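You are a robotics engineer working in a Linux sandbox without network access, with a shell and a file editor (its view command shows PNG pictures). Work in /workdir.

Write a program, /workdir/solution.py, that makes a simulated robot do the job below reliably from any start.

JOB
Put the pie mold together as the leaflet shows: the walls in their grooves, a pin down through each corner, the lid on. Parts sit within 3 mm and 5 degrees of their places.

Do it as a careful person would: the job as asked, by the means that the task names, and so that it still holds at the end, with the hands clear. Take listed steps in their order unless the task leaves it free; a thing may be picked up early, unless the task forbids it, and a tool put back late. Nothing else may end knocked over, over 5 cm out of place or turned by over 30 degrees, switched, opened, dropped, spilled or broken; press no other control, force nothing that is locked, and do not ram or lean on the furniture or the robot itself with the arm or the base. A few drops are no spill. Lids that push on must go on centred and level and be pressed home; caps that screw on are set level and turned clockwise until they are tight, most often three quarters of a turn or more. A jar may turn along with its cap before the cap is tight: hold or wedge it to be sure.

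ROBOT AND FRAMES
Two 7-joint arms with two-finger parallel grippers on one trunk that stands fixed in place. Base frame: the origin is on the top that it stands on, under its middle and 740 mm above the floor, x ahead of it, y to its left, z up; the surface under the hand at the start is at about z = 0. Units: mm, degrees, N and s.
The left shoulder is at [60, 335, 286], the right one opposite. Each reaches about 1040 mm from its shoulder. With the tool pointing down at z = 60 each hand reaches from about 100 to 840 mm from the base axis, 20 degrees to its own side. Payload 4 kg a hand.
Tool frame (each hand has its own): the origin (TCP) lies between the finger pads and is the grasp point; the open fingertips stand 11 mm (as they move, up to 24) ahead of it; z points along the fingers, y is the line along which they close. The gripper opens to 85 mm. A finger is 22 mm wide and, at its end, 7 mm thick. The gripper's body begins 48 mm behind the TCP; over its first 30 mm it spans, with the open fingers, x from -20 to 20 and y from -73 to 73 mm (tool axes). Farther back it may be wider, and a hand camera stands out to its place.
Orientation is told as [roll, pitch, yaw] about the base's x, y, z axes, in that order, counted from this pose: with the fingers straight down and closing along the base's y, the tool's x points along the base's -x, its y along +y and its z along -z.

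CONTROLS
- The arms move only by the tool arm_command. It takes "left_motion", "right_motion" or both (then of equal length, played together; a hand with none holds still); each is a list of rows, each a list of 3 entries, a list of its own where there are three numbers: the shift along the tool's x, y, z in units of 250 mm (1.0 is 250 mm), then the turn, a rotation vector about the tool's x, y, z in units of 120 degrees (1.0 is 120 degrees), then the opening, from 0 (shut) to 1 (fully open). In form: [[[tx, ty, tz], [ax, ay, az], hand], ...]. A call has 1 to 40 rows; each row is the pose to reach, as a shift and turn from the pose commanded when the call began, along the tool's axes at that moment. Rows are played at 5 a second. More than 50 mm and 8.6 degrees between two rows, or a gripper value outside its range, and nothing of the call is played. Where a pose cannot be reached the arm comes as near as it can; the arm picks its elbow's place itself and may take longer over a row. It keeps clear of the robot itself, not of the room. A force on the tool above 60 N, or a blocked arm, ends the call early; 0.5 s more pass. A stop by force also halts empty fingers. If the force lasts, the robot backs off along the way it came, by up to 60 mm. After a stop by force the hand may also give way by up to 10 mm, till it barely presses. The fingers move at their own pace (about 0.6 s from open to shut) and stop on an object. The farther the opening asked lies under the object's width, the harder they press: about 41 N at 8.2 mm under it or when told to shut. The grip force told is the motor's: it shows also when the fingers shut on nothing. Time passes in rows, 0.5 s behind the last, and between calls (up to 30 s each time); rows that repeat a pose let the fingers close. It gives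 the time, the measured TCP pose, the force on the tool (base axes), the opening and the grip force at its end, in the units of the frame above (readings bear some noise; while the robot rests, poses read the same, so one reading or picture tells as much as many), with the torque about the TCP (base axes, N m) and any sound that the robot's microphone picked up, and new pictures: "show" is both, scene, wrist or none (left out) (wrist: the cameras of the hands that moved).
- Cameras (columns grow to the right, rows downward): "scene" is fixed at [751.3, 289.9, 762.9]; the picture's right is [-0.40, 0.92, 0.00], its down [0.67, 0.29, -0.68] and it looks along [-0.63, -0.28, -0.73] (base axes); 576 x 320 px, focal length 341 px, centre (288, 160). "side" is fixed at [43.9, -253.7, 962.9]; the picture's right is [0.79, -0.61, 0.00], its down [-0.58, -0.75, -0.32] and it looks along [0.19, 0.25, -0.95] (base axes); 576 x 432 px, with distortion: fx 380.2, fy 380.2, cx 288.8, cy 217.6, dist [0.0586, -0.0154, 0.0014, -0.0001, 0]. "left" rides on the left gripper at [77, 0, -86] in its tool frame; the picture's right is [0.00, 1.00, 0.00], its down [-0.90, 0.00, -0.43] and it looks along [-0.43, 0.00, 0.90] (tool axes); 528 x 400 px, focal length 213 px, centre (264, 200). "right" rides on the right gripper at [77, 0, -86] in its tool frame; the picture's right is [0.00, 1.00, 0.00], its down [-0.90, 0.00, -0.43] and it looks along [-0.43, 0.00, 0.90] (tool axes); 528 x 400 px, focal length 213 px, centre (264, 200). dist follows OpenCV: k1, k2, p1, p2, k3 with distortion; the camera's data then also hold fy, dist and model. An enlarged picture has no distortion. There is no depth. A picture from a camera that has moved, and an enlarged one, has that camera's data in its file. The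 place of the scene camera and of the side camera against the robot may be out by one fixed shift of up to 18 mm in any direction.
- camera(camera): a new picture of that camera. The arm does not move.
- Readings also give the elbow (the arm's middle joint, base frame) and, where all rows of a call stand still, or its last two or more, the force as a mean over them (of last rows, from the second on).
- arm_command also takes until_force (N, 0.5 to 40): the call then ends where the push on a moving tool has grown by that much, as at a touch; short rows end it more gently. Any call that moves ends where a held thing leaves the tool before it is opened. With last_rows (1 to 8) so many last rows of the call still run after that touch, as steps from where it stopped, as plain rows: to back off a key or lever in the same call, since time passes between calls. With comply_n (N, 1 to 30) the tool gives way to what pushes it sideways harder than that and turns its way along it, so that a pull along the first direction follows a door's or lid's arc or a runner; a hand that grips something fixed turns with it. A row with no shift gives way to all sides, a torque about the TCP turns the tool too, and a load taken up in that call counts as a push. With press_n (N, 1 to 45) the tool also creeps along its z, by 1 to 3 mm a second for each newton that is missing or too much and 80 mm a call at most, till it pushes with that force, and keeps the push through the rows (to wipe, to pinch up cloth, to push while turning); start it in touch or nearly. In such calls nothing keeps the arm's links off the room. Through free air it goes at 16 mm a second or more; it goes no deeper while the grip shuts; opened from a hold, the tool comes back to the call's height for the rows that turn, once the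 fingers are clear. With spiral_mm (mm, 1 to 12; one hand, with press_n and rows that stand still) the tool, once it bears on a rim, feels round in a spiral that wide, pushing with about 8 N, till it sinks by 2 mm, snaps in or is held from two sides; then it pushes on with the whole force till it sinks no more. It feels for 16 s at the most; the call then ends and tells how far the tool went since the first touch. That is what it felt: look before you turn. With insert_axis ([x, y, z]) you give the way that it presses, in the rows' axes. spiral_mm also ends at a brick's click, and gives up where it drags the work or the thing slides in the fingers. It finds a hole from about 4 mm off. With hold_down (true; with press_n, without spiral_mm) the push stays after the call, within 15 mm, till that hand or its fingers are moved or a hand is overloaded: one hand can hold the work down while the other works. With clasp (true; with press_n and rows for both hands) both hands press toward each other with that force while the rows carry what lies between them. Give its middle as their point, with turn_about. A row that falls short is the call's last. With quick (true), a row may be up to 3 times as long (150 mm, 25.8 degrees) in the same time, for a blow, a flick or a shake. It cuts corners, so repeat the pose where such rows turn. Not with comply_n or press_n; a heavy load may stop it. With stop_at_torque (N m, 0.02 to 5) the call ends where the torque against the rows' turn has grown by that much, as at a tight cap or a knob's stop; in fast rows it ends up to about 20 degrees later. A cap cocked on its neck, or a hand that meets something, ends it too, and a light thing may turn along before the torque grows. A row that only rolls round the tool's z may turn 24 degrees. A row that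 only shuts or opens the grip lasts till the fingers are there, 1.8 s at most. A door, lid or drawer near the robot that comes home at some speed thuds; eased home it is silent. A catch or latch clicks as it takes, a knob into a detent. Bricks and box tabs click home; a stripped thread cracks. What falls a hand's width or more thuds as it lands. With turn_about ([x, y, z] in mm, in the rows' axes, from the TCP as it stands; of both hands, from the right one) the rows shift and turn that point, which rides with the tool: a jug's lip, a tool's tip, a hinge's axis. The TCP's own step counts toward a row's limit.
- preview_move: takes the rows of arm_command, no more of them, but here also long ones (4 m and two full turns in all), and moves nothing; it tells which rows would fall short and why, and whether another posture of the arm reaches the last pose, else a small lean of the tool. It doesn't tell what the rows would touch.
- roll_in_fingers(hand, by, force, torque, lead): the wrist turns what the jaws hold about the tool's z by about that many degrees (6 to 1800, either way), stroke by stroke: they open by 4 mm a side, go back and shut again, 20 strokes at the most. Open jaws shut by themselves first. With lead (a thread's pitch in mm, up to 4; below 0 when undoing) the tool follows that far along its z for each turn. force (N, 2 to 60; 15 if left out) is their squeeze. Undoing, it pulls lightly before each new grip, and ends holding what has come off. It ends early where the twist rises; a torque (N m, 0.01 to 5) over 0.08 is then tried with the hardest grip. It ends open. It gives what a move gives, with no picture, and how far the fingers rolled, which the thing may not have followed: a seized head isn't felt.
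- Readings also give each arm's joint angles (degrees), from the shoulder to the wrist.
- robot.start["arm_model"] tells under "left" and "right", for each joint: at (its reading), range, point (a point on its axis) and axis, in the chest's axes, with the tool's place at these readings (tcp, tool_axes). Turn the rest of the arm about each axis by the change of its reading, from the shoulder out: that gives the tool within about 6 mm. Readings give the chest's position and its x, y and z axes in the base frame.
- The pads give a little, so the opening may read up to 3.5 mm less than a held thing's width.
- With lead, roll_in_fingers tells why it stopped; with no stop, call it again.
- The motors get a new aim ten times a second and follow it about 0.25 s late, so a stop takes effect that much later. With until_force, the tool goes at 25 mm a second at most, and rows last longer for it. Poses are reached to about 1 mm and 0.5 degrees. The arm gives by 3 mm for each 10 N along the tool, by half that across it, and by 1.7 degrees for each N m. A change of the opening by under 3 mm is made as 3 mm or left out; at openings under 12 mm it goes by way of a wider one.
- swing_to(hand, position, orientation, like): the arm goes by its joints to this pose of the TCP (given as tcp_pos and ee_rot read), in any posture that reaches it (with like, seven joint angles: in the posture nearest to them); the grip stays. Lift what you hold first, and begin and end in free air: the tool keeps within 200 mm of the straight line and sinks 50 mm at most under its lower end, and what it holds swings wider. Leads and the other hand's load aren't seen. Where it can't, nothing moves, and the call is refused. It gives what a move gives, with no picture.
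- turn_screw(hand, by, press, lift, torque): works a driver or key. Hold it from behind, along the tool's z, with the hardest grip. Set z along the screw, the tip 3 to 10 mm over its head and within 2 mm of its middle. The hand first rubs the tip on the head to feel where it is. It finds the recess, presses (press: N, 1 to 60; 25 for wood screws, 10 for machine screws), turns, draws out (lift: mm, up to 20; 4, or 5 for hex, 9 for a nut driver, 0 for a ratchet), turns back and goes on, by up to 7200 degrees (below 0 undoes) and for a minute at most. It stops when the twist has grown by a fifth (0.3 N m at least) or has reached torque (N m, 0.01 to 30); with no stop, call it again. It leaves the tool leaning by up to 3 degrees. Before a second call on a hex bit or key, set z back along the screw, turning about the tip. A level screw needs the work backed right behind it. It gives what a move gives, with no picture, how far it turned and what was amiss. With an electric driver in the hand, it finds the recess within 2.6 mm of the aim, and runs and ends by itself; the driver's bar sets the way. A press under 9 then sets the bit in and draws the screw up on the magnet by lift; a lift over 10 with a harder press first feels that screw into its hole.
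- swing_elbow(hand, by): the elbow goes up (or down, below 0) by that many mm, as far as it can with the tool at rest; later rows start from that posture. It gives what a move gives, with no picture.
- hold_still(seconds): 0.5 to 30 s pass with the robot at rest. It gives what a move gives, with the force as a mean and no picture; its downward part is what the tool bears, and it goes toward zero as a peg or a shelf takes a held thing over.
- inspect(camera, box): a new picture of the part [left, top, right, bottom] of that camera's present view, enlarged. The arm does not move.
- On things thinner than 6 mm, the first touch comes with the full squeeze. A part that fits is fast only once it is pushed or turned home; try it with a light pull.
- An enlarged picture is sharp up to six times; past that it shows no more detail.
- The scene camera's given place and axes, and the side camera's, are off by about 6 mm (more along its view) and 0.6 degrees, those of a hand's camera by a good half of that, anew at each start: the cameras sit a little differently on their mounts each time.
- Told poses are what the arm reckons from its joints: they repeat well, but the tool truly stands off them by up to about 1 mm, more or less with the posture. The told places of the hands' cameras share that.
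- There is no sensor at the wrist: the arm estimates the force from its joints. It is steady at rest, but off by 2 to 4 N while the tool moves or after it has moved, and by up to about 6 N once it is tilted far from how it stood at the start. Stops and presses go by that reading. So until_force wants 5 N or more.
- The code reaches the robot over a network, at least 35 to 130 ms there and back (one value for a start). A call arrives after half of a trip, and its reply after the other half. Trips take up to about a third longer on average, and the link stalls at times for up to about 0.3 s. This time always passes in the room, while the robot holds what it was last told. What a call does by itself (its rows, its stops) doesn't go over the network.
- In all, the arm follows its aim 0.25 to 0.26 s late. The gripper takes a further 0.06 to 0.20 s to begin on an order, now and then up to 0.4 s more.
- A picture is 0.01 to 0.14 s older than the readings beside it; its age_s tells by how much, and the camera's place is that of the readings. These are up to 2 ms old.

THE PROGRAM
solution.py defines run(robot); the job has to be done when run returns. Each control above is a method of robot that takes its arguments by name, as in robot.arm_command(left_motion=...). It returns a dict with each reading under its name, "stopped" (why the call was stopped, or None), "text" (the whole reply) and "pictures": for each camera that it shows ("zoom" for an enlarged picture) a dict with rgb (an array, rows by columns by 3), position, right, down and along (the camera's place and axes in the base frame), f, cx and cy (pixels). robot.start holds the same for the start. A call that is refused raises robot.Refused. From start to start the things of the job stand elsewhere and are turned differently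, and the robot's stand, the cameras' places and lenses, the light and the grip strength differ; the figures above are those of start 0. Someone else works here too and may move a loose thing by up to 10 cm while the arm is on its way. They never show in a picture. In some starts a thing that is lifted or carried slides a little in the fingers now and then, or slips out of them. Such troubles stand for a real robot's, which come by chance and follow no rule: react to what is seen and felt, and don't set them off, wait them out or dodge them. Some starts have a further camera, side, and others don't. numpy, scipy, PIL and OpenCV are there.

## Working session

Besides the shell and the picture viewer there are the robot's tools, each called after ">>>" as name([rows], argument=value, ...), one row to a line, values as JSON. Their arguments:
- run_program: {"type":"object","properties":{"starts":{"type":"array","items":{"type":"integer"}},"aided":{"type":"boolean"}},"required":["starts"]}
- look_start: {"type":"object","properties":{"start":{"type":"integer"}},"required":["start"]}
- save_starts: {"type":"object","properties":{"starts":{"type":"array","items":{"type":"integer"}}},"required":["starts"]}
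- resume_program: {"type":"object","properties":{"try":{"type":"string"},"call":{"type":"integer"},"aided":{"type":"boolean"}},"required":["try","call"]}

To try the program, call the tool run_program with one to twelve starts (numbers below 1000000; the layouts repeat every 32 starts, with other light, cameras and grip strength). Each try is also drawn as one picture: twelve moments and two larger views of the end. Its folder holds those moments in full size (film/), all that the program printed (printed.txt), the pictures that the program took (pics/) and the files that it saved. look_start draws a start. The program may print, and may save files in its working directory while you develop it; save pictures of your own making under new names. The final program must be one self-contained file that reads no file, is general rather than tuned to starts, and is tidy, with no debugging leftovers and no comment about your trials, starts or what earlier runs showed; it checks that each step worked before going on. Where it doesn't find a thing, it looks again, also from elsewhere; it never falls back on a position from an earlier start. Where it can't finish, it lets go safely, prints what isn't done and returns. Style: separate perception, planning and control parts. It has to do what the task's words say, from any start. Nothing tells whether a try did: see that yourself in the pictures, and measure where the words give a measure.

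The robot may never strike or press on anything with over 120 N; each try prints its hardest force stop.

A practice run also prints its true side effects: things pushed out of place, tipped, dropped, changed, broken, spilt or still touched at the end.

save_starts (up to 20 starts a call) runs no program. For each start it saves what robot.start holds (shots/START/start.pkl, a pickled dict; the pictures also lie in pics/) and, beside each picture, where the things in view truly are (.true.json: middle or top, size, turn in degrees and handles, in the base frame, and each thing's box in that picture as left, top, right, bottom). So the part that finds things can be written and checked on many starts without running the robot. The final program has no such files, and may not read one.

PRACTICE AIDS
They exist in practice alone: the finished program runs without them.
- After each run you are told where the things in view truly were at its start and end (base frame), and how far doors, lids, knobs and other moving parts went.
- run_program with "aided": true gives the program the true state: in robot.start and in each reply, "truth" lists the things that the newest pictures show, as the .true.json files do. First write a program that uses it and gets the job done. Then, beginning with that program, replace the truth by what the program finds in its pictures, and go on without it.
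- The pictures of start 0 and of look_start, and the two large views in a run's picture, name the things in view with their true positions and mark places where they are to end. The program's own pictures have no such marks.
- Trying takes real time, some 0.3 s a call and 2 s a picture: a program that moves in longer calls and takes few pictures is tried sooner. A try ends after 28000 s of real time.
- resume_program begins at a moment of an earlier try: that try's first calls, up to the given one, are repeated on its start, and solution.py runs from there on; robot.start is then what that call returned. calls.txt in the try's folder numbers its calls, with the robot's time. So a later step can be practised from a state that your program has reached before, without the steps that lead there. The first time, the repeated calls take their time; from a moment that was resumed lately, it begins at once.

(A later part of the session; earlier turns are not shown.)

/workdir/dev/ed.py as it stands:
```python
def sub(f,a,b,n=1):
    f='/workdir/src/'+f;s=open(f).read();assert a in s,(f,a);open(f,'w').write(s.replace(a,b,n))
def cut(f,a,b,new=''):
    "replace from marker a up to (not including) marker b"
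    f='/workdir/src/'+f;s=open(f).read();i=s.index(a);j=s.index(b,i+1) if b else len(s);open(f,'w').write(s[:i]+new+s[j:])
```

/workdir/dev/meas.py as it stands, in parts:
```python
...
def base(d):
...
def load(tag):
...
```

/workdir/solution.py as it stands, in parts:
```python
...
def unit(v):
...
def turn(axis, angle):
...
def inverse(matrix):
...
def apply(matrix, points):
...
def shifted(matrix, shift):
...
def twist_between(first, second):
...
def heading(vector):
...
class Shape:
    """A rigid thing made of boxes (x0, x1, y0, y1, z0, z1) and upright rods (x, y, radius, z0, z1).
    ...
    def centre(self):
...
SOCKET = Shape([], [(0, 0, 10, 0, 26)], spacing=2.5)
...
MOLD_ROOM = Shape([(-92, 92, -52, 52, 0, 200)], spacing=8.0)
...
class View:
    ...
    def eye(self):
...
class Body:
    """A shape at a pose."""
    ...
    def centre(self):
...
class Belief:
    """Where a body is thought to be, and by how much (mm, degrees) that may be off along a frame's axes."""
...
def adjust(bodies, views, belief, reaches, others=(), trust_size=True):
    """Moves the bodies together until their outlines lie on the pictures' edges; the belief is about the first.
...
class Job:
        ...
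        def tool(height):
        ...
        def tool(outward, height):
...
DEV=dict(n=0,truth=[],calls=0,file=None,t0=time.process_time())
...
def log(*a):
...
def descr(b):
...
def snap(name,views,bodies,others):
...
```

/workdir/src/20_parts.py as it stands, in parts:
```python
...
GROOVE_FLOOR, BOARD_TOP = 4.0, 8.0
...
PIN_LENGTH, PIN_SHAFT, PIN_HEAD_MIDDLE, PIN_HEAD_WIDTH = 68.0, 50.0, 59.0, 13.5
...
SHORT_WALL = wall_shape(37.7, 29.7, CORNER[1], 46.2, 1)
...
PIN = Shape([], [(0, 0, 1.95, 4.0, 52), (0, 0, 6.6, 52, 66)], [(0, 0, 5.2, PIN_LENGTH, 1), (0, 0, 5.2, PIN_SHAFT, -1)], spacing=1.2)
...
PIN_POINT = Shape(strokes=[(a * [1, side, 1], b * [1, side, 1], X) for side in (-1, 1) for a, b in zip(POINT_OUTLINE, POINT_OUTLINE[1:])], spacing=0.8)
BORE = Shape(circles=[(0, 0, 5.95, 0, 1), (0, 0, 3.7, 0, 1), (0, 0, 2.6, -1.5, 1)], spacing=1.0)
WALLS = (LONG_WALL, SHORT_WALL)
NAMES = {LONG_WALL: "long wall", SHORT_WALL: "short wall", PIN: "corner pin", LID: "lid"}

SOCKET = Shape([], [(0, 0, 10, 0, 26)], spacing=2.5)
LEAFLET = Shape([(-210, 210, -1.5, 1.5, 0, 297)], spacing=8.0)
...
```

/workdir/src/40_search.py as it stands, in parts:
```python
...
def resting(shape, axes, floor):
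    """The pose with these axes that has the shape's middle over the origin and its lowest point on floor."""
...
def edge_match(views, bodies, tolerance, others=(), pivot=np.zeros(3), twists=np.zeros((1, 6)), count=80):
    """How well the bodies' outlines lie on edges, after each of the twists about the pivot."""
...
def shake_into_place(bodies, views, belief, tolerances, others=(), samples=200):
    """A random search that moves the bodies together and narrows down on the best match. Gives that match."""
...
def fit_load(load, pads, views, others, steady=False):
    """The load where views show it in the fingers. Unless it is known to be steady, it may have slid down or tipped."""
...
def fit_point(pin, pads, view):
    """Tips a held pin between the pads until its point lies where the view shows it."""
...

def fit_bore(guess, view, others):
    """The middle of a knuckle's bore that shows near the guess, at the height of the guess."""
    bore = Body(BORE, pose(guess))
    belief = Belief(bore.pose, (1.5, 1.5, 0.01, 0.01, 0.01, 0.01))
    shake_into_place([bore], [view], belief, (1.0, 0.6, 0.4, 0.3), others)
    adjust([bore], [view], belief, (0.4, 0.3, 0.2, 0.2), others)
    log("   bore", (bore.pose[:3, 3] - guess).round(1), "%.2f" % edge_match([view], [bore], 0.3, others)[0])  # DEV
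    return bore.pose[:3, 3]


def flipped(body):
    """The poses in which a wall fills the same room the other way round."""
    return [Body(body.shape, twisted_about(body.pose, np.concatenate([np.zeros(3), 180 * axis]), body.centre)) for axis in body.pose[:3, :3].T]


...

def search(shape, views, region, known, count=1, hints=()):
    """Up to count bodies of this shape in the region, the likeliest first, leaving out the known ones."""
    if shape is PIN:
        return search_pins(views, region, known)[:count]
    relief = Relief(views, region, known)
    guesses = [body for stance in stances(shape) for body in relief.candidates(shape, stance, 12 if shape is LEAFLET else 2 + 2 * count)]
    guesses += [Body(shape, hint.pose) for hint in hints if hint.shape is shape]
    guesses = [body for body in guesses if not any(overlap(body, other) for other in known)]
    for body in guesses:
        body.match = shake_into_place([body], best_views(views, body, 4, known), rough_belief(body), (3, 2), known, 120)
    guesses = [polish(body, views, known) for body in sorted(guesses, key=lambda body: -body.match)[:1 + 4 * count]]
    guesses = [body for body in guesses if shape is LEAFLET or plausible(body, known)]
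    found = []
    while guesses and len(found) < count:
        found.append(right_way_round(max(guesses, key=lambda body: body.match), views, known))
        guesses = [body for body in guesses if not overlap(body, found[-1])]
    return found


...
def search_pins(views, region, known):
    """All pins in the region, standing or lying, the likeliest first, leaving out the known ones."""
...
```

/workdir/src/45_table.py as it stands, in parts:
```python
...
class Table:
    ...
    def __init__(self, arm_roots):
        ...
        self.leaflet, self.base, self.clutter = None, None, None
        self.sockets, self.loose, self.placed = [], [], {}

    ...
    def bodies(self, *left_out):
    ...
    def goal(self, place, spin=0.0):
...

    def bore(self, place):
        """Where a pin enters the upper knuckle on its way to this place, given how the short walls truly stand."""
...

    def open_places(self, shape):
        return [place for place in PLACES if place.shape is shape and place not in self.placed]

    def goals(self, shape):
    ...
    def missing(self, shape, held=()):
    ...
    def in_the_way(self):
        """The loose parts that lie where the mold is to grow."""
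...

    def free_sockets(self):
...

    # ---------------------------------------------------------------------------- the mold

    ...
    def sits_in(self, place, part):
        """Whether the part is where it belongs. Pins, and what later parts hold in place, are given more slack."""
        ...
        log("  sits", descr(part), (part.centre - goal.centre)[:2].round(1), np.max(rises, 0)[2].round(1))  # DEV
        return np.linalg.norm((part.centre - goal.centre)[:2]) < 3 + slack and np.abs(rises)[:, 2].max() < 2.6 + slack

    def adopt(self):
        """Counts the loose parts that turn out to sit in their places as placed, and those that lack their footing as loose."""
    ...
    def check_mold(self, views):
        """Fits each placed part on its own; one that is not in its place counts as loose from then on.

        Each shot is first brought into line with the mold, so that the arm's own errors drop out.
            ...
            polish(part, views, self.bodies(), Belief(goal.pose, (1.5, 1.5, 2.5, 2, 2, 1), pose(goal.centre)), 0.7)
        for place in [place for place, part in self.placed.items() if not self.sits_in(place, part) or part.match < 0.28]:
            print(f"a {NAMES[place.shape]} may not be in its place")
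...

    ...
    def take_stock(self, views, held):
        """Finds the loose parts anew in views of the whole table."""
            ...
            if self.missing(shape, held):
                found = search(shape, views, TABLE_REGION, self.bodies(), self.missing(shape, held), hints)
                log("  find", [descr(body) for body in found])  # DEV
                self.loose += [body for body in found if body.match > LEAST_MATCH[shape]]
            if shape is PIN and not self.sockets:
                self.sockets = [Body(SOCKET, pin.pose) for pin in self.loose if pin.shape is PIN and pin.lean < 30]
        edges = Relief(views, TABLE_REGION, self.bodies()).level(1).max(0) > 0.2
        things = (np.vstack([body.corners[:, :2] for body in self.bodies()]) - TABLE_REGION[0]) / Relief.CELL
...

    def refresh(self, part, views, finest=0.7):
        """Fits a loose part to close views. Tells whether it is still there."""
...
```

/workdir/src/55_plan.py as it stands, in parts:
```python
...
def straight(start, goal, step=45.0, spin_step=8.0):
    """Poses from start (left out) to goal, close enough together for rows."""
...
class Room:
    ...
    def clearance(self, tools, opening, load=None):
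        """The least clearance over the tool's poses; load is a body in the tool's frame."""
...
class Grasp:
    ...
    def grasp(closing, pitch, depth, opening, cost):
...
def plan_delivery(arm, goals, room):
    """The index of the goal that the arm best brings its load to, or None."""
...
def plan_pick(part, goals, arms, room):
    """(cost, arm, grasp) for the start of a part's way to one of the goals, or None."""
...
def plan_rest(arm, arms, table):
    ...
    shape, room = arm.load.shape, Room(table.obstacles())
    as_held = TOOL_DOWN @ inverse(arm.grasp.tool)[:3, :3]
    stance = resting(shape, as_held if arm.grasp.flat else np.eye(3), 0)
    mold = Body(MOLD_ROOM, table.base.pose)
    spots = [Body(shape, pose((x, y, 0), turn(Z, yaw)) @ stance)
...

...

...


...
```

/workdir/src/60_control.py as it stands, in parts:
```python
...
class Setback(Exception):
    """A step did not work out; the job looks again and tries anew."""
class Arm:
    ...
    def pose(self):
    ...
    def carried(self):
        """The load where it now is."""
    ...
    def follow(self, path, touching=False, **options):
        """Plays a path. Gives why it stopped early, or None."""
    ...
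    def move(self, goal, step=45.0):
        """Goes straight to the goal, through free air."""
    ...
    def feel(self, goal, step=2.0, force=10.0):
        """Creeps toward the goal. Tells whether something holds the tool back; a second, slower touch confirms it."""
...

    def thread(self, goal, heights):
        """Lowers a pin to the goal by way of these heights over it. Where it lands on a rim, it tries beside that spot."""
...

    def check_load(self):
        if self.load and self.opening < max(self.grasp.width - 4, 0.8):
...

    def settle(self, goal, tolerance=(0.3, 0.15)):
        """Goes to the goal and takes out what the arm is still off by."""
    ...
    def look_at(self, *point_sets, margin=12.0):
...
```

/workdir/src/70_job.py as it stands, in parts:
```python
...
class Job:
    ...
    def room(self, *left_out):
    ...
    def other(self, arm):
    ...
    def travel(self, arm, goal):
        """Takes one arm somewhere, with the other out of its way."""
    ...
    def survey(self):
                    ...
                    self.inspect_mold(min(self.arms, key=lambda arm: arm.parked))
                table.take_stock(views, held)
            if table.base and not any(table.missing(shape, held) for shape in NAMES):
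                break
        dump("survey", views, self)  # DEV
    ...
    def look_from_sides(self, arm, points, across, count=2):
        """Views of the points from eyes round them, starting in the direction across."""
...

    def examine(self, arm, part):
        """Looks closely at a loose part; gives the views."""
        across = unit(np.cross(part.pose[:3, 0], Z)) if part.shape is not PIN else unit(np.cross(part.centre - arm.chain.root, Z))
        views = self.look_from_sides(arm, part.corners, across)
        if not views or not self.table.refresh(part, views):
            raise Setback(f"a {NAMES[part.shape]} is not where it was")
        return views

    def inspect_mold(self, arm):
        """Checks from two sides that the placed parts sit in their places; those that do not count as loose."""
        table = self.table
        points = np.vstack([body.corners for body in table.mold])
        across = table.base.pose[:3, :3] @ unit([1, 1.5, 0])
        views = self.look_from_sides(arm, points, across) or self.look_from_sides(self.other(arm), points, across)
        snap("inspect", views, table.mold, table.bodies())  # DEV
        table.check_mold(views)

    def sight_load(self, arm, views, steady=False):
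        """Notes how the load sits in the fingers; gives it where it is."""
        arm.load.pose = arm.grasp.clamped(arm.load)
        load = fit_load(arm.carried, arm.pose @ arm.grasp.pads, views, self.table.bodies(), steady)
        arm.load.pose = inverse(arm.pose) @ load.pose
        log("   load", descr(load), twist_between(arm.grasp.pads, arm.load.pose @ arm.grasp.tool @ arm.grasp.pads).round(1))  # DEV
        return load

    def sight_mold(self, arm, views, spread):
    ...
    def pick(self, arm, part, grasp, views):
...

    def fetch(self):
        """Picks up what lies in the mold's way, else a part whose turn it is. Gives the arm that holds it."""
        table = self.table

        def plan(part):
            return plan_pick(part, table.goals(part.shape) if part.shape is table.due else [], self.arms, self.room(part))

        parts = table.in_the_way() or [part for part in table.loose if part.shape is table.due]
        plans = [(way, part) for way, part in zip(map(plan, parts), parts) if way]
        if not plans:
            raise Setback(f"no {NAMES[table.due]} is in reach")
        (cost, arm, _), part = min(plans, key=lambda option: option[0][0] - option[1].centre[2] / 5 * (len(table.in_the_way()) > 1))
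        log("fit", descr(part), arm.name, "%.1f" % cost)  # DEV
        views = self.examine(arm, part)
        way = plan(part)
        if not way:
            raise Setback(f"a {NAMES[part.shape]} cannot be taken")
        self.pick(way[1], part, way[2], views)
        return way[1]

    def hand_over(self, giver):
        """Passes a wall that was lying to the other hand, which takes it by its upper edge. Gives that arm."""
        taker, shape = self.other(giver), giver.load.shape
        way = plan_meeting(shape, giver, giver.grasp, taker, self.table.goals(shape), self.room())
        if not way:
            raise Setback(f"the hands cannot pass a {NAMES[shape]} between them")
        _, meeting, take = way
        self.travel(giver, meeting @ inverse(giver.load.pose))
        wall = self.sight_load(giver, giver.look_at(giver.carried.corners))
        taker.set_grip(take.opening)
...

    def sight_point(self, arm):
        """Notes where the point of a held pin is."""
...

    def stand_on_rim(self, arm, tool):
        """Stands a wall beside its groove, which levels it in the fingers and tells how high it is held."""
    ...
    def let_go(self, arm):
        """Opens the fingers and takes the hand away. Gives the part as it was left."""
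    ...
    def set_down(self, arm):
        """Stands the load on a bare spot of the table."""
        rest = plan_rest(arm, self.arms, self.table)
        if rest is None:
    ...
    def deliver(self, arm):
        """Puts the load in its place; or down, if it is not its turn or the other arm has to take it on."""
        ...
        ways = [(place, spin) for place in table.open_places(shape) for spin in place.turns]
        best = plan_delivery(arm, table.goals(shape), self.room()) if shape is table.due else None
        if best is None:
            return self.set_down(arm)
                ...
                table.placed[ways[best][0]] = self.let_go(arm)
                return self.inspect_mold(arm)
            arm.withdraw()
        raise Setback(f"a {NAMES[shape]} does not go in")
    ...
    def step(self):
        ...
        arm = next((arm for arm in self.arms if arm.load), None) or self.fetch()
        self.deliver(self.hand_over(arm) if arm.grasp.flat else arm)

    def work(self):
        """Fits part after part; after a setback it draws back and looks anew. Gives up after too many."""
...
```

View /workdir/dev/m.png

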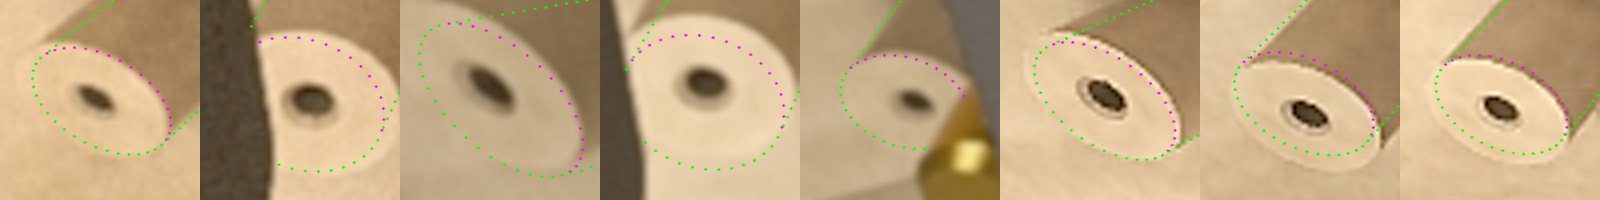

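```bash
cd /workdir && cat > /tmp/e.py <<'EOF'
exec(open('/workdir/dev/ed.py').read())
sub('45_table.py','np.abs(rises)[:, 2].max() < 2.6 + slack','np.max(rises, 0)[2] < 2.6 + slack and part.lean < 8')
sub('45_table.py','''        """Fits each placed part on its own; one that is not in its place counts as loose from then on.
''','''        """Fits each placed part on its own. Gives the places that are in doubt.
''')
cut('45_table.py','        for place in [place for place, part in self.placed.items() if not','    # -------','''        return [place for place, part in self.placed.items() if not self.sits_in(place, part) or part.match < 0.28]

''')
cut('70_job.py','    def examine(','    def sight_load','''    def examine(self, arm, part):
        """Looks closely at a part and fits it anew. Gives the views, or None if it is not there."""
        across = unit(np.cross(part.pose[:3, 0] if part.shape is not PIN else part.centre - arm.chain.root, Z))
        views = self.look_from_sides(arm, part.corners, across) or self.look_from_sides(self.other(arm), part.corners, across)
        return views if views and self.table.refresh(part, views) else None

    def inspect_mold(self, arm):
        """Checks from two sides that the placed parts sit in their places; those that do not count as loose."""
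        table = self.table
        points = np.vstack([body.corners for body in table.mold])
        across = table.base.pose[:3, :3] @ unit([1, 1.5, 0])
        views = self.look_from_sides(arm, points, across) or self.look_from_sides(self.other(arm), points, across)
        snap("inspect", views, table.mold, table.bodies())  # DEV
        seen = True
        for place in table.check_mold(views):
            part = table.placed[place]
            there = self.examine(arm, part)
            if not there or not table.sits_in(place, part):
                print(f"a {NAMES[place.shape]} does not sit in its place")
                table.loose.append(table.placed.pop(place))
                seen = seen and there
        table.adopt()
        return bool(seen)

''')
sub('70_job.py','''        """Checks from two sides that the placed parts sit in their places; those that do not count as loose."""''','''        """Checks that the placed parts sit in their places; those that do not count as loose. Tells whether it saw them all."""''')
sub('70_job.py','''                return self.inspect_mold(arm)
''','''                if not self.inspect_mold(arm):
                    raise Setback("a part of the mold has gone from its place")
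                return
''')
sub('70_job.py','''                table.take_stock(views, held)
''','''                table.take_stock(views, held)
                table.adopt()
''')
cut('70_job.py','    def fetch(','    def hand_over','''    def fetch(self):
        """Picks up what lies in the mold's way, from the top down, else a part whose turn it is. Gives the arm that holds it."""
        table = self.table

        def plan(part):
            return plan_pick(part, table.goals(part.shape) if part.shape is table.due else [], self.arms, self.room(part))

        def planned(parts):
            return [(way, part) for way, part in zip(map(plan, parts), parts) if way]

        plans = planned(table.in_the_way()) or planned([part for part in table.loose if part.shape is table.due])
        if not plans:
            raise Setback(f"no {NAMES[table.due]} is in reach")
        (cost, arm, _), part = min(plans, key=lambda option: option[0][0] - option[1].centre[2] * bool(table.in_the_way()))
        log("fit", descr(part), arm.name, "%.1f" % cost)  # DEV
        views = self.examine(arm, part)
        if not views:
            table.phantoms.append(part)
            raise Setback(f"a {NAMES[part.shape]} is not where it seemed")
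        table.adopt()
        if part not in table.loose:
            return None
        way = plan(part)
        if not way:
            raise Setback(f"a {NAMES[part.shape]} cannot be taken")
        self.pick(way[1], part, way[2], views)
        return way[1]

''')
sub('70_job.py','''        self.deliver(self.hand_over(arm) if arm.grasp.flat else arm)
''','''        if arm:
            self.deliver(self.hand_over(arm) if arm.grasp.flat else arm)
''')
sub('45_table.py','self.sockets, self.loose, self.placed = [], [], {}','self.sockets, self.loose, self.phantoms, self.placed = [], [], [], {}')
sub('45_table.py','self.missing(shape, held), hints)','self.missing(shape, held), hints, self.phantoms)')
sub('40_search.py','''def search(shape, views, region, known, count=1, hints=()):
    """Up to count bodies of this shape in the region, the likeliest first, leaving out the known ones."""
    if shape is PIN:
        return search_pins(views, region, known)[:count]
''','''def search(shape, views, region, known, count=1, hints=(), phantoms=()):
    """Up to count bodies of this shape in the region, the likeliest first, leaving out the known ones.

    What looks like one of the phantoms, which a close look did not find, comes last.
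    """
    def worth(body):
        return body.match - 0.15 * sum(other.shape is shape and np.linalg.norm(other.centre - body.centre) < 8 for other in phantoms)

    if shape is PIN:
        return sorted(search_pins(views, region, known), key=worth, reverse=True)[:count]
''')
sub('40_search.py','max(guesses, key=lambda body: body.match), views, known))','max(guesses, key=worth), views, known))')
# pins
sub('20_parts.py','''BORE = Shape(circles=[(0, 0, 5.95, 0, 1), (0, 0, 3.7, 0, 1), (0, 0, 2.6, -1.5, 1)], spacing=1.0)
''','''KNUCKLE_MOUTH, SOCKET_MOUTH = (Shape(circles=[(0, 0, rim, 0, 1), (0, 0, 3.7, 0, 1), (0, 0, 2.6, -1.5, 1)], spacing=1.0) for rim in (5.95, 11))
''')
sub('20_parts.py','SOCKET = Shape([], [(0, 0, 10, 0, 26)], spacing=2.5)','SOCKET_DEPTH = 26.0\nSOCKET = Shape([], [(0, 0, 11, 0, SOCKET_DEPTH)], spacing=2.5)')
cut('40_search.py','def fit_bore(','def flipped','''def fit_mouth(mouth, view, others):
    """Shifts the mouth of a bore, level with the table, onto its picture. Tells whether it shows there."""
    belief = Belief(mouth.pose, (1.7, 1.7, 0.01, 0.01, 0.01, 0.01))
    shake_into_place([mouth], [view], belief, (1.0, 0.6, 0.4, 0.3), others)
    adjust([mouth], [view], belief, (0.4, 0.3, 0.2, 0.2), others)
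    log("   bore", (mouth.pose - belief.anchor)[:2, 3].round(1), "%.2f" % edge_match([view], [mouth], 0.3, others)[0])  # DEV
    return edge_match([view], [mouth], 0.3, others)[0] > 0.35


''')
cut('45_table.py','    def bore(','    def open_places','''    def mouth(self, place):
        """Where a pin enters the upper knuckle on its way to this place, given how the short wall truly stands."""
        wall = next(self.placed[earlier] for earlier in place.footing if earlier.shape is SHORT_WALL)
        tops = apply(wall.pose, SHORT_WALL.knuckle_top * [[1, 1, 1], [-1, 1, 1]])
        top = min(tops, key=lambda top: np.linalg.norm(top - self.goal(place)[:3, 3]))
        return Body(KNUCKLE_MOUTH, pose((*top[:2], GROOVE_FLOOR + SHORT_WALL.knuckle_top[2])))

''')
cut('70_job.py','    def sight_point(','    def stand_on_rim','''    def over_mouth(self, arm, mouth, yaw, height):
        """The tool's pose with the held pin upright and its point at a height over a bore's mouth."""
        return pose(mouth.pose[:3, 3] + height * Z, turn(Z, yaw)) @ inverse(arm.load.pose)

    def sight_point(self, arm, mouth, yaw):
        """Brings a held pin high over a bore and notes where its point is."""
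        self.travel(arm, self.over_mouth(arm, mouth, yaw, 50))
        views = arm.look_at(arm.carried.corners, arm.carried.pose[None, :3, 3])
        pin = self.sight_load(arm, views[:1])
        fit_point(pin, arm.pose @ arm.grasp.pads, views[1])
        snap("point", views, [pin], [])  # DEV
        arm.load.pose = inverse(arm.pose) @ pin.pose

    def thread_pin(self, arm, mouth, yaw, depths):
        """Lowers a pin into a bore, by way of the depths. Tells whether it reached the last of them."""
        arm.settle(self.over_mouth(arm, mouth, yaw, 50), (1, 0.3))
        if arm.feel(self.over_mouth(arm, mouth, yaw, 14), 4.0, 8.0):
            return False
        views = arm.look_at(arm.carried.corners, mouth.corners)
        pin = fit_load(arm.carried, arm.pose @ arm.grasp.pads, views[:1], self.table.bodies())
        if np.linalg.norm(pin.centre - arm.carried.centre) > 2.5 or not fit_mouth(mouth, views[1], [arm.carried]):
            log("   slid or no bore", pin.centre - arm.carried.centre)  # DEV
            return False
        snap("bore", views, [arm.carried, mouth], [])  # DEV
        arm.settle(self.over_mouth(arm, mouth, yaw, 6), (0.25, 0.15))
        *stages, goal = (self.over_mouth(arm, mouth, yaw, -depth) for depth in depths)
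        if not all(map(arm.peck, stages)):
            return False
        arm.feel(shifted(goal, -3.5 * Z), 1.5, 8.0)
        return (arm.pose - goal)[2, 3] < 5

    def insert_pin(self, arm, place, spin):
        """Lowers a pin through the two knuckles of a corner. Tells whether it went home."""
        yaw = heading(self.table.goal(place, spin)[:3, 0])
        self.sight_point(arm, self.table.mouth(place), yaw)
        self.sight_mold(arm, arm.look_at(np.vstack([body.corners for body in self.table.mold])), 1.0)
        return self.thread_pin(arm, self.table.mouth(place), yaw, (10, 32, PIN_SHAFT))

    def stow_pin(self, arm):
        """Stands the held pin in a free socket. Tells whether that worked."""
        spots = list(itertools.product(self.table.free_sockets(), range(0, 360, 30)))
        best = plan_delivery(arm, [pose(socket.pose[:3, 3], turn(Z, yaw)) for socket, yaw in spots], self.room()) if spots else None
        if best is None:
            return False
        socket, yaw = spots[best]
        mouth = Body(SOCKET_MOUTH, pose((*socket.pose[:2, 3], BOARD_TOP + SOCKET_DEPTH)))
        self.sight_point(arm, mouth, yaw)
        if not self.thread_pin(arm, mouth, yaw, (10, SOCKET_DEPTH)):
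            self.table.sockets.remove(socket)
            self.table.fixtures.append(socket)
            raise Setback("a corner pin does not go into a socket")
        self.table.loose.append(self.let_go(arm))
        return True

''')
cut('60_control.py','    def thread(','    def check_load','''    def peck(self, goal):
        """Lowers a pin gently to the goal; where it lands on a rim, it lifts off and tries beside. Tells whether it got there."""
        for attempt, shift in enumerate([np.zeros(3), *(1.5 * turn(Z, yaw) @ unit(goal[:3, 1] * [1, 1, 0]) for yaw in (90, 270, 0, 180))]):
            if attempt:
                self.move(shifted(self.aim, 4 * Z))
                self.settle(shifted(goal, shift + (self.aim - goal)[2, 3] * Z))
            self.follow(straight(self.aim, shifted(goal, shift), 0.8), touching=True, until_force=6)
            log("   peck", attempt, twist_between(goal, self.pose)[:3].round(1), self.force)  # DEV
            self.check_load()
            if (self.pose - goal)[2, 3] < 2.5:
                return True
        return False

''')
sub('70_job.py','''        """Stands the load on a bare spot of the table."""
''','''        """Stands the load on a bare spot of the table; a pin goes into a socket if there is one."""
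        if arm.load.shape is PIN and self.stow_pin(arm):
            return
''')
sub('70_job.py','if shape is table.due else None\n','if shape is table.due and not table.in_the_way() else None\n')
sub('55_plan.py','''    stance = resting(shape, as_held if arm.grasp.flat else np.eye(3), 0)
''','''    stance = resting(shape, as_held if arm.grasp.flat else turn(Y, 90) if shape is PIN else np.eye(3), 0)
''')
EOF
python /tmp/e.py && python dev/build.py && python -m pyflakes solution.py 2>&1 | head
```

```text
2202 lines
python3.13: No module named pyflakes
```

```bash
cd /workdir && cat > /tmp/e.py <<'EOF'
exec(open('/workdir/dev/ed.py').read())
cut('55_plan.py','    as_held =','    mold = Body(MOLD_ROOM','''    stance = resting(shape, turn(X, -90 * np.sign(arm.grasp.tool[1, 2]) * arm.grasp.flat), 0)
''')
cut('45_table.py','            if shape is PIN and not self.sockets:','        edges = Relief','''            for pin in self.loose if shape is PIN else ():
                in_socket = pin.shape is PIN and pin.lean < 10 and abs(pin.pose[2, 3] - BOARD_TOP) < 3
                if in_socket and all(socket.clearance(pin.cloud) > 0 for socket in self.sockets):
                    self.sockets.append(Body(SOCKET, pose(apply(pin.pose, SOCKET_DEPTH * Z) - SOCKET_DEPTH * Z)))
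''')
EOF
python /tmp/e.py && python dev/build.py && cat > dev/lint.py <<'EOF'
import ast,builtins,sys,re
src=open('/workdir/solution.py').read();tree=ast.parse(src)
defs=set(dir(builtins))
for n in ast.walk(tree):
    if isinstance(n,(ast.FunctionDef,ast.ClassDef)): defs.add(n.name)
    elif isinstance(n,ast.Name) and not isinstance(n.ctx,ast.Load): defs.add(n.id)
    elif isinstance(n,ast.arg): defs.add(n.arg)
    elif isinstance(n,ast.alias): defs.add((n.asname or n.name).split('.')[0])
    elif isinstance(n,ast.ExceptHandler) and n.name: defs.add(n.name)
print('undefined',{n.id for n in ast.walk(tree) if isinstance(n,ast.Name) and n.id not in defs})
names=[n.name for n in ast.walk(tree) if isinstance(n,(ast.FunctionDef,ast.ClassDef))]+[t.id for n in tree.body if isinstance(n,ast.Assign) for t in ast.walk(n) if isinstance(t,ast.Name) and isinstance(t.ctx,ast.Store)]
print('unused',[n for n in names if len(re.findall(r'\b%s\b'%n,src))<2])
attrs={n.attr for n in ast.walk(tree) if isinstance(n,ast.Attribute) and isinstance(n.ctx,ast.Store)}|set(names)
print('attrs',{n.attr for n in ast.walk(tree) if isinstance(n,ast.Attribute) and n.attr not in attrs and ast.unparse(n.value).split('.')[-1] in('self','arm','table','giver','taker','grasp','view','place','room')})
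EOF
python dev/lint.py
```

```text
2203 lines
undefined set()
unused ['run', 'persistent_id', 'persistent_load']
attrs {'CELL', '__dict__', 'STOREY'}
```

>>> run_program(starts=[9,14,15,19,24,28,31,18], aided=true)

```text
start 9: the program ran to its end; ended at 956 s after 691 calls; force stops 0; side effects: none; picture: runs/023_start9/film.png
truly, at the start (base frame, mm): pie mold base middle [237.0, 83.0, 4.0], turned -120.0 degrees; long mold wall middle [295.0, 304.0, 41.0], turned 0.0 degrees; short mold wall middle [150.0, -183.0, 12.0], turned 132.0 degrees; long mold wall middle [353.0, 455.0, 10.0], turned -179.0 degrees; short mold wall middle [165.0, -279.0, 33.0], turned -62.0 degrees; corner pin middle [226.0, 241.0, 42.0], turned -90.0 degrees; corner pin middle [291.0, 241.0, 42.0], turned -90.0 degrees; corner pin middle [211.0, -79.0, 42.0], turned -90.0 degrees; corner pin middle [276.0, -79.0, 42.0], turned -90.0 degrees; pie mold lid middle [356.0, -185.0, 24.0], turned -96.0 degrees; leaflet middle [539.0, 114.0, 133.0], turned -83.0 degrees; mold parts board middle [295.0, 310.0, 17.0], turned -90.0 degrees; mold parts board middle [295.0, -150.0, 17.0], turned -90.0 degrees; sweet bun middle [857.0, 109.0, 286.0]; chocolate cookie middle [844.0, 129.0, 119.0], turned -96.0 degrees; cherry cookie middle [850.0, 39.0, 119.0], turned -78.0 degrees
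truly, at the end (base frame, mm): pie mold base middle [237.0, 84.0, 4.0], turned -120.0 degrees; long mold wall middle [272.0, 63.0, 37.0], turned 60.0 degrees; short mold wall middle [196.0, 14.0, 37.0], turned -30.0 degrees; long mold wall middle [201.0, 104.0, 37.0], turned -120.0 degrees; short mold wall middle [369.0, 71.0, 33.0], turned 90.0 degrees; corner pin middle [226.0, 241.0, 42.0], turned -90.0 degrees; corner pin middle [291.0, 241.0, 42.0], turned -90.0 degrees; corner pin middle [211.0, -79.0, 42.0], turned -90.0 degrees; corner pin middle [276.0, -79.0, 42.0], turned -90.0 degrees; pie mold lid middle [356.0, -185.0, 24.0], turned -96.0 degrees; leaflet middle [539.0, 114.0, 133.0], turned -83.0 degrees; mold parts board middle [295.0, -150.0, 17.0], turned -90.0 degrees; mold parts board middle [295.0, 310.0, 17.0], turned -90.0 degrees
setback: the left arm finds no route
setback: the left arm finds no route
setback: the left arm finds no route
setback: the left arm finds no route
setback: the left arm finds no route
setback: the left arm finds no route
not in place: short wall, corner pin, corner pin, corner pin, corner pin, lid

start 14: the program ran to its end; ended at 1033 s after 745 calls; force stops 0; side effects: none; picture: runs/023_start14/film.png
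truly, at the start (base frame, mm): pie mold base middle [192.0, 123.0, 4.0], turned -105.0 degrees; long mold wall middle [321.0, 259.0, 41.0], turned 83.0 degrees; short mold wall middle [231.0, -159.0, 41.0], turned -80.0 degrees; long mold wall middle [342.0, 452.0, 33.0], turned -27.0 degrees; short mold wall middle [141.0, -151.0, 41.0], turned 0.0 degrees; corner pin middle [167.0, 297.0, 42.0], turned -97.0 degrees; corner pin middle [231.0, 290.0, 42.0], turned -97.0 degrees; corner pin middle [161.0, -29.0, 42.0], turned -90.0 degrees; corner pin middle [226.0, -29.0, 42.0], turned -90.0 degrees; pie mold lid middle [307.0, -105.0, 24.0], turned -90.0 degrees; leaflet middle [495.0, 121.0, 133.0], turned -97.0 degrees; mold parts board middle [244.0, 358.0, 17.0], turned -97.0 degrees; chocolate cookie middle [794.0, 179.0, 119.0], turned -96.0 degrees; sweet bun middle [807.0, 159.0, 286.0]; mold parts board middle [245.0, -100.0, 17.0], turned -90.0 degrees; sweet bun middle [822.0, 33.0, 284.0]
truly, at the end (base frame, mm): pie mold base middle [192.0, 123.0, 4.0], turned -105.0 degrees; long mold wall middle [231.0, 113.0, 37.0], turned 75.0 degrees; short mold wall middle [213.0, 201.0, 37.0], turned 166.0 degrees; long mold wall middle [152.0, 133.0, 37.0], turned -105.0 degrees; short mold wall middle [171.0, 45.0, 37.0], turned -15.0 degrees; corner pin middle [170.0, 216.0, 54.0], turned -112.0 degrees; corner pin middle [257.0, 195.0, 54.0], turned -111.0 degrees; corner pin middle [127.0, 53.0, 54.0], turned -104.0 degrees; corner pin middle [213.0, 30.0, 54.0], turned -73.0 degrees; pie mold lid middle [193.0, 124.0, 79.0], turned -104.0 degrees; mold parts board middle [245.0, -100.0, 17.0], turned -90.0 degrees; leaflet middle [495.0, 121.0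, 133.0], turned -97.0 degrees; mold parts board middle [244.0, 358.0, 17.0], turned -97.0 degrees
setback: no corner pin is in reach
the pie mold is together

start 15: the program ran to its end; ended at 750 s after 595 calls; force stops 0; side effects: none; picture: runs/023_start15/film.png
truly, at the start (base frame, mm): pie mold base middle [212.0, 137.0, 4.0], turned -83.0 degrees; long mold wall middle [245.0, 354.0, 41.0], turned 0.0 degrees; short mold wall middle [221.0, -242.0, 33.0], turned 26.0 degrees; long mold wall middle [245.0, 419.0, 41.0], turned 0.0 degrees; short mold wall middle [75.0, -238.0, 33.0], turned 24.0 degrees; corner pin middle [176.0, 291.0, 42.0], turned -90.0 degrees; corner pin middle [241.0, 291.0, 42.0], turned -90.0 degrees; corner pin middle [161.0, -29.0, 42.0], turned -90.0 degrees; corner pin middle [226.0, -29.0, 42.0], turned -90.0 degrees; pie mold lid middle [307.0, -105.0, 24.0], turned -90.0 degrees; leaflet middle [466.0, 33.0, 133.0], turned -89.0 degrees; mold parts board middle [245.0, -100.0, 17.0], turned -90.0 degrees; mold parts board middle [245.0, 360.0, 17.0], turned -90.0 degrees; sweet bun middle [807.0, 159.0, 286.0]; chocolate cookie middle [794.0, 179.0, 119.0], turned -96.0 degrees; cherry cookie middle [800.0, 90.0, 119.0], turned -78.0 degrees
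truly, at the end (base frame, mm): pie mold base middle [212.0, 137.0, 4.0], turned -83.0 degrees; long mold wall middle [172.0, 132.0, 37.0], turned -83.0 degrees; short mold wall middle [222.0, 57.0, 37.0], turned 7.0 degrees; long mold wall middle [253.0, 142.0, 37.0], turned 97.0 degrees; short mold wall middle [75.0, -238.0, 33.0], turned 24.0 degrees; corner pin middle [175.0, 303.0, 42.0], turned -85.0 degrees; corner pin middle [240.0, 302.0, 42.0], turned -85.0 degrees; corner pin middle [161.0, -29.0, 42.0], turned -90.0 degrees; corner pin middle [226.0, -29.0, 42.0], turned -90.0 degrees; pie mold lid middle [307.0, -105.0, 24.0], turned -90.0 degrees; leaflet middle [466.0, 33.0, 133.0], turned -89.0 degrees; mold parts board middle [245.0, -100.0, 17.0], turned -90.0 degrees; mold parts board middle [245.0, 371.0, 17.0], turned -90.0 degrees
setback: no short wall is in reach
setback: no short wall is in reach
setback: no short wall is in reach
setback: no short wall is in reach
setback: no short wall is in reach
setback: no short wall is in reach
not in place: short wall, corner pin, corner pin, corner pin, corner pin, lid

start 19: the program ran to its end; ended at 1041 s after 701 calls; force stops 0; side effects: none; picture: runs/023_start19/film.png
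truly, at the start (base frame, mm): pie mold base middle [262.0, 14.0, 4.0], turned -89.0 degrees; long mold wall middle [377.0, 181.0, 41.0], turned 92.0 degrees; short mold wall middle [330.0, -278.0, 41.0], turned 80.0 degrees; long mold wall middle [307.0, 408.0, 12.0], turned 19.0 degrees; short mold wall middle [258.0, -343.0, 7.0], turned 24.0 degrees; corner pin middle [226.0, 190.0, 42.0], turned -90.0 degrees; corner pin middle [291.0, 191.0, 42.0], turned -90.0 degrees; corner pin middle [211.0, -129.0, 42.0], turned -90.0 degrees; corner pin middle [276.0, -129.0, 42.0], turned -90.0 degrees; pie mold lid middle [374.0, -58.0, 21.0], turned -90.0 degrees; leaflet middle [548.0, -44.0, 133.0], turned -83.0 degrees; sweet bun middle [857.0, 59.0, 286.0]; mold parts board middle [295.0, -200.0, 17.0], turned -90.0 degrees; sweet bun middle [872.0, -67.0, 284.0]; chocolate cookie middle [844.0, 79.0, 119.0], turned -96.0 degrees; cherry cookie middle [850.0, -11.0, 119.0], turned -78.0 degrees
truly, at the end (base frame, mm): pie mold base middle [262.0, 14.0, 4.0], turned -89.0 degrees; long mold wall middle [303.0, 15.0, 37.0], turned 91.0 degrees; short mold wall middle [261.0, 95.0, 37.0], turned -178.0 degrees; long mold wall middle [221.0, 13.0, 37.0], turned -89.0 degrees; short mold wall middle [264.0, -67.0, 37.0], turned 1.0 degrees; corner pin middle [305.0, 100.0, 54.0], turned -89.0 degrees; corner pin middle [309.0, -70.0, 54.0], turned -87.0 degrees; corner pin middle [216.0, 98.0, 54.0], turned -59.0 degrees; corner pin middle [219.0, -71.0, 54.0], turned -89.0 degrees; pie mold lid middle [264.0, 15.0, 79.0], turned -89.0 degrees; mold parts board middle [295.0, -200.0, 17.0], turned -90.0 degrees; leaflet middle [548.0, -44.0, 133.0], turned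 -83.0 degrees; mold parts board middle [295.0, 260.0, 17.0], turned -90.0 degrees
the pie mold is together

start 24: the program ran to its end; ended at 911 s after 685 calls; force stops 0; side effects: none; picture: runs/023_start24/film.png
truly, at the start (base frame, mm): pie mold base middle [254.0, 22.0, 4.0], turned -92.0 degrees; long mold wall middle [295.0, 254.0, 41.0], turned 0.0 degrees; short mold wall middle [245.0, -206.0, 41.0], turned 0.0 degrees; long mold wall middle [357.0, 373.0, 33.0], turned -7.0 degrees; short mold wall middle [143.0, -246.0, 7.0], turned -129.0 degrees; corner pin middle [226.0, 191.0, 42.0], turned -90.0 degrees; corner pin middle [291.0, 191.0, 42.0], turned -90.0 degrees; corner pin middle [211.0, -129.0, 42.0], turned -90.0 degrees; corner pin middle [276.0, -129.0, 42.0], turned -90.0 degrees; pie mold lid middle [357.0, -205.0, 24.0], turned -90.0 degrees; leaflet middle [548.0, 37.0, 133.0], turned -82.0 degrees; mold parts board middle [295.0, 260.0, 17.0], turned -90.0 degrees; mold parts board middle [295.0, -200.0, 17.0], turned -90.0 degrees; sweet bun middle [857.0, 59.0, 286.0]; chocolate cookie middle [844.0, 79.0, 119.0], turned -96.0 degrees; cherry cookie middle [850.0, -11.0, 119.0], turned -78.0 degrees
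truly, at the end (base frame, mm): pie mold base middle [255.0, 22.0, 4.0], turned -92.0 degrees; long mold wall middle [295.0, 21.0, 37.0], turned 88.0 degrees; short mold wall middle [252.0, -59.0, 37.0], turned -2.0 degrees; long mold wall middle [214.0, 24.0, 37.0], turned -92.0 degrees; short mold wall middle [143.0, -246.0, 7.0], turned -129.0 degrees; corner pin middle [226.0, 191.0, 42.0], turned -90.0 degrees; corner pin middle [291.0, 191.0, 42.0], turned -90.0 degrees; corner pin middle [211.0, -129.0, 42.0], turned -90.0 degrees; corner pin middle [276.0, -129.0, 42.0], turned -90.0 degrees; pie mold lid middle [357.0, -205.0, 24.0], turned -90.0 degrees; mold parts board middle [295.0, -200.0, 17.0], turned -90.0 degrees; leaflet middle [548.0, 37.0, 133.0], turned -82.0 degrees; mold parts board middle [295.0, 260.0, 17.0], turned -90.0 degrees
setback: the left arm was stopped: stopped in row 6 (left hand): the held thing left the tool; the commanded pose is now the measured one
setback: no short wall is in reach
setback: no short wall is in reach
setback: no short wall is in reach
setback: no short wall is in reach
setback: no short wall is in reach
setback: no short wall is in reach
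not in place: short wall, corner pin, corner pin, corner pin, corner pin, lid

start 28: the program ran to its end; ended at 1186 s after 836 calls; force stops 0; side effects: none; picture: runs/023_start28/film.png
truly, at the start (base frame, mm): pie mold base middle [267.0, 18.0, 4.0], turned -88.0 degrees; long mold wall middle [330.0, 119.0, 33.0], turned -6.0 degrees; short mold wall middle [263.0, -323.0, 12.0], turned -74.0 degrees; long mold wall middle [316.0, 284.0, 41.0], turned 177.0 degrees; short mold wall middle [170.0, -331.0, 33.0], turned 143.0 degrees; corner pin middle [226.0, 190.0, 42.0], turned -90.0 degrees; corner pin middle [291.0, 191.0, 42.0], turned -90.0 degrees; corner pin middle [211.0, -129.0, 42.0], turned -90.0 degrees; corner pin middle [276.0, -129.0, 42.0], turned -90.0 degrees; pie mold lid middle [374.0, -142.0, 24.0], turned -92.0 degrees; leaflet middle [548.0, 42.0, 133.0], turned -91.0 degrees; sweet bun middle [872.0, -67.0, 284.0]; chocolate cookie middle [844.0, 79.0, 119.0], turned -96.0 degrees; cherry cookie middle [850.0, -11.0, 119.0], turned -78.0 degrees; chip cookie middle [857.0, -100.0, 119.0], turned -83.0 degrees; mold parts board middle [295.0, 260.0, 17.0], turned -90.0 degrees
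truly, at the end (base frame, mm): pie mold base middle [267.0, 18.0, 4.0], turned -88.0 degrees; long mold wall middle [227.0, 16.0, 37.0], turned -88.0 degrees; short mold wall middle [264.0, 99.0, 37.0], turned -178.0 degrees; long mold wall middle [308.0, 20.0, 37.0], turned 92.0 degrees; short mold wall middle [270.0, -63.0, 37.0], turned 3.0 degrees; corner pin middle [226.0, -69.0, 54.0], turned -148.0 degrees; corner pin middle [309.0, 104.0, 54.0], turned -88.0 degrees; corner pin middle [314.0, -65.0, 54.0], turned -90.0 degrees; corner pin middle [220.0, 101.0, 54.0], turned -59.0 degrees; pie mold lid middle [268.0, 18.0, 79.0], turned -88.0 degrees; leaflet middle [548.0, 42.0, 133.0], turned -91.0 degrees; mold parts board middle [295.0, 260.0, 17.0], turned -90.0 degrees; mold parts board middle [295.0, -200.0, 17.0], turned -90.0 degrees
setback: the left arm finds no route
setback: the left arm finds no route
the pie mold is together

start 31: the program ran to its end; ended at 1685 s after 1184 calls; force stops 0; side effects: none; picture: runs/023_start31/film.png
truly, at the start (base frame, mm): pie mold base middle [234.0, 74.0, 4.0], turned -93.0 degrees; long mold wall middle [295.0, 304.0, 41.0], turned 0.0 degrees; short mold wall middle [239.0, -265.0, 17.0], turned -161.0 degrees; long mold wall middle [389.0, 451.0, 33.0], turned 150.0 degrees; short mold wall middle [200.0, -251.0, 11.0], turned 7.0 degrees; corner pin middle [226.0, 241.0, 42.0], turned -90.0 degrees; corner pin middle [291.0, 241.0, 42.0], turned -90.0 degrees; corner pin middle [210.0, -79.0, 42.0], turned -90.0 degrees; corner pin middle [276.0, -79.0, 42.0], turned -90.0 degrees; pie mold lid middle [369.0, -91.0, 24.0], turned -108.0 degrees; leaflet middle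 [548.0, 32.0, 133.0], turned -91.0 degrees; mold parts board middle [295.0, -150.0, 17.0], turned -90.0 degrees; mold parts board middle [295.0, 310.0, 17.0], turned -90.0 degrees
truly, at the end (base frame, mm): pie mold base middle [234.0, 74.0, 4.0], turned -93.0 degrees; long mold wall middle [193.0, 76.0, 37.0], turned -93.0 degrees; short mold wall middle [237.0, 155.0, 37.0], turned 177.0 degrees; long mold wall middle [274.0, 73.0, 37.0], turned 88.0 degrees; short mold wall middle [230.0, -7.0, 37.0], turned -2.0 degrees; corner pin middle [192.0, 161.0, 54.0], turned -74.0 degrees; corner pin middle [282.0, 157.0, 54.0], turned -62.0 degrees; corner pin middle [185.0, -9.0, 54.0], turned -93.0 degrees; corner pin middle [274.0, -13.0, 54.0], turned -91.0 degrees; pie mold lid middle [234.0, 74.0, 79.0], turned -92.0 degrees; mold parts board middle [296.0, -147.0, 17.0], turned -91.0 degrees; leaflet middle [548.0, 32.0, 133.0], turned -91.0 degrees; mold parts board middle [295.0, 310.0, 17.0], turned -90.0 degrees
setback: the left arm was stopped: stopped in row 6 (left hand): the held thing left the tool; the commanded pose is now the measured one
setback: a long wall does not go in
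setback: a long wall is not where it seemed
setback: no short wall is in reach
setback: the left arm was stopped: stopped in row 4 (left hand): the held thing left the tool; the commanded pose is now the measured one
the pie mold is together

start 18: the program ran to its end; ended at 977 s after 703 calls; force stops 0; side effects: none; picture: runs/023_start18/film.png
truly, at the start (base frame, mm): pie mold base middle [482.0, 58.0, 4.0], turned -170.0 degrees; long mold wall middle [582.0, 39.0, 33.0], turned -93.0 degrees; short mold wall middle [131.0, 173.0, 33.0], turned 152.0 degrees; long mold wall middle [801.0, -33.0, 41.0], turned -168.0 degrees; short mold wall middle [209.0, 58.0, 41.0], turned -90.0 degrees; corner pin middle [672.0, 106.0, 42.0], turned 179.0 degrees; corner pin middle [671.0, 41.0, 42.0], turned 179.0 degrees; corner pin middle [321.0, 89.0, 42.0], turned 180.0 degrees; corner pin middle [321.0, 24.0, 42.0], turned -180.0 degrees; pie mold lid middle [245.0, -57.0, 24.0], turned 180.0 degrees; leaflet middle [498.0, -246.0, 133.0], turned 172.0 degrees; mold parts board middle [250.0, 5.0, 17.0], turned 180.0 degrees; mold parts board middle [740.0, 35.0, 17.0], turned 179.0 degrees; sweet bun middle [509.0, -557.0, 286.0]
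truly, at the end (base frame, mm): pie mold base middle [480.0, 57.0, 4.0], turned -170.0 degrees; long mold wall middle [474.0, 97.0, 37.0], turned -171.0 degrees; short mold wall middle [560.0, 71.0, 37.0], turned 100.0 degrees; long mold wall middle [487.0, 17.0, 37.0], turned 10.0 degrees; short mold wall middle [400.0, 44.0, 37.0], turned -81.0 degrees; corner pin middle [557.0, 115.0, 54.0], turned 128.0 degrees; corner pin middle [389.0, 86.0, 54.0], turned -140.0 degrees; corner pin middle [572.0, 28.0, 54.0], turned -170.0 degrees; corner pin middle [403.0, -1.0, 54.0], turned 158.0 degrees; pie mold lid middle [480.0, 56.0, 79.0], turned -171.0 degrees; mold parts board middle [250.0, 5.0, 17.0], turned 180.0 degrees; leaflet middle [498.0, -246.0, 133.0], turned 172.0 degrees; mold parts board middle [740.0, 35.0, 17.0], turned 179.0 degrees
setback: the right arm was stopped: stopped in row 6 (right hand): the arm was blocked (upper arm on something outside); the commanded pose is now the measured one
the pie mold is together
```

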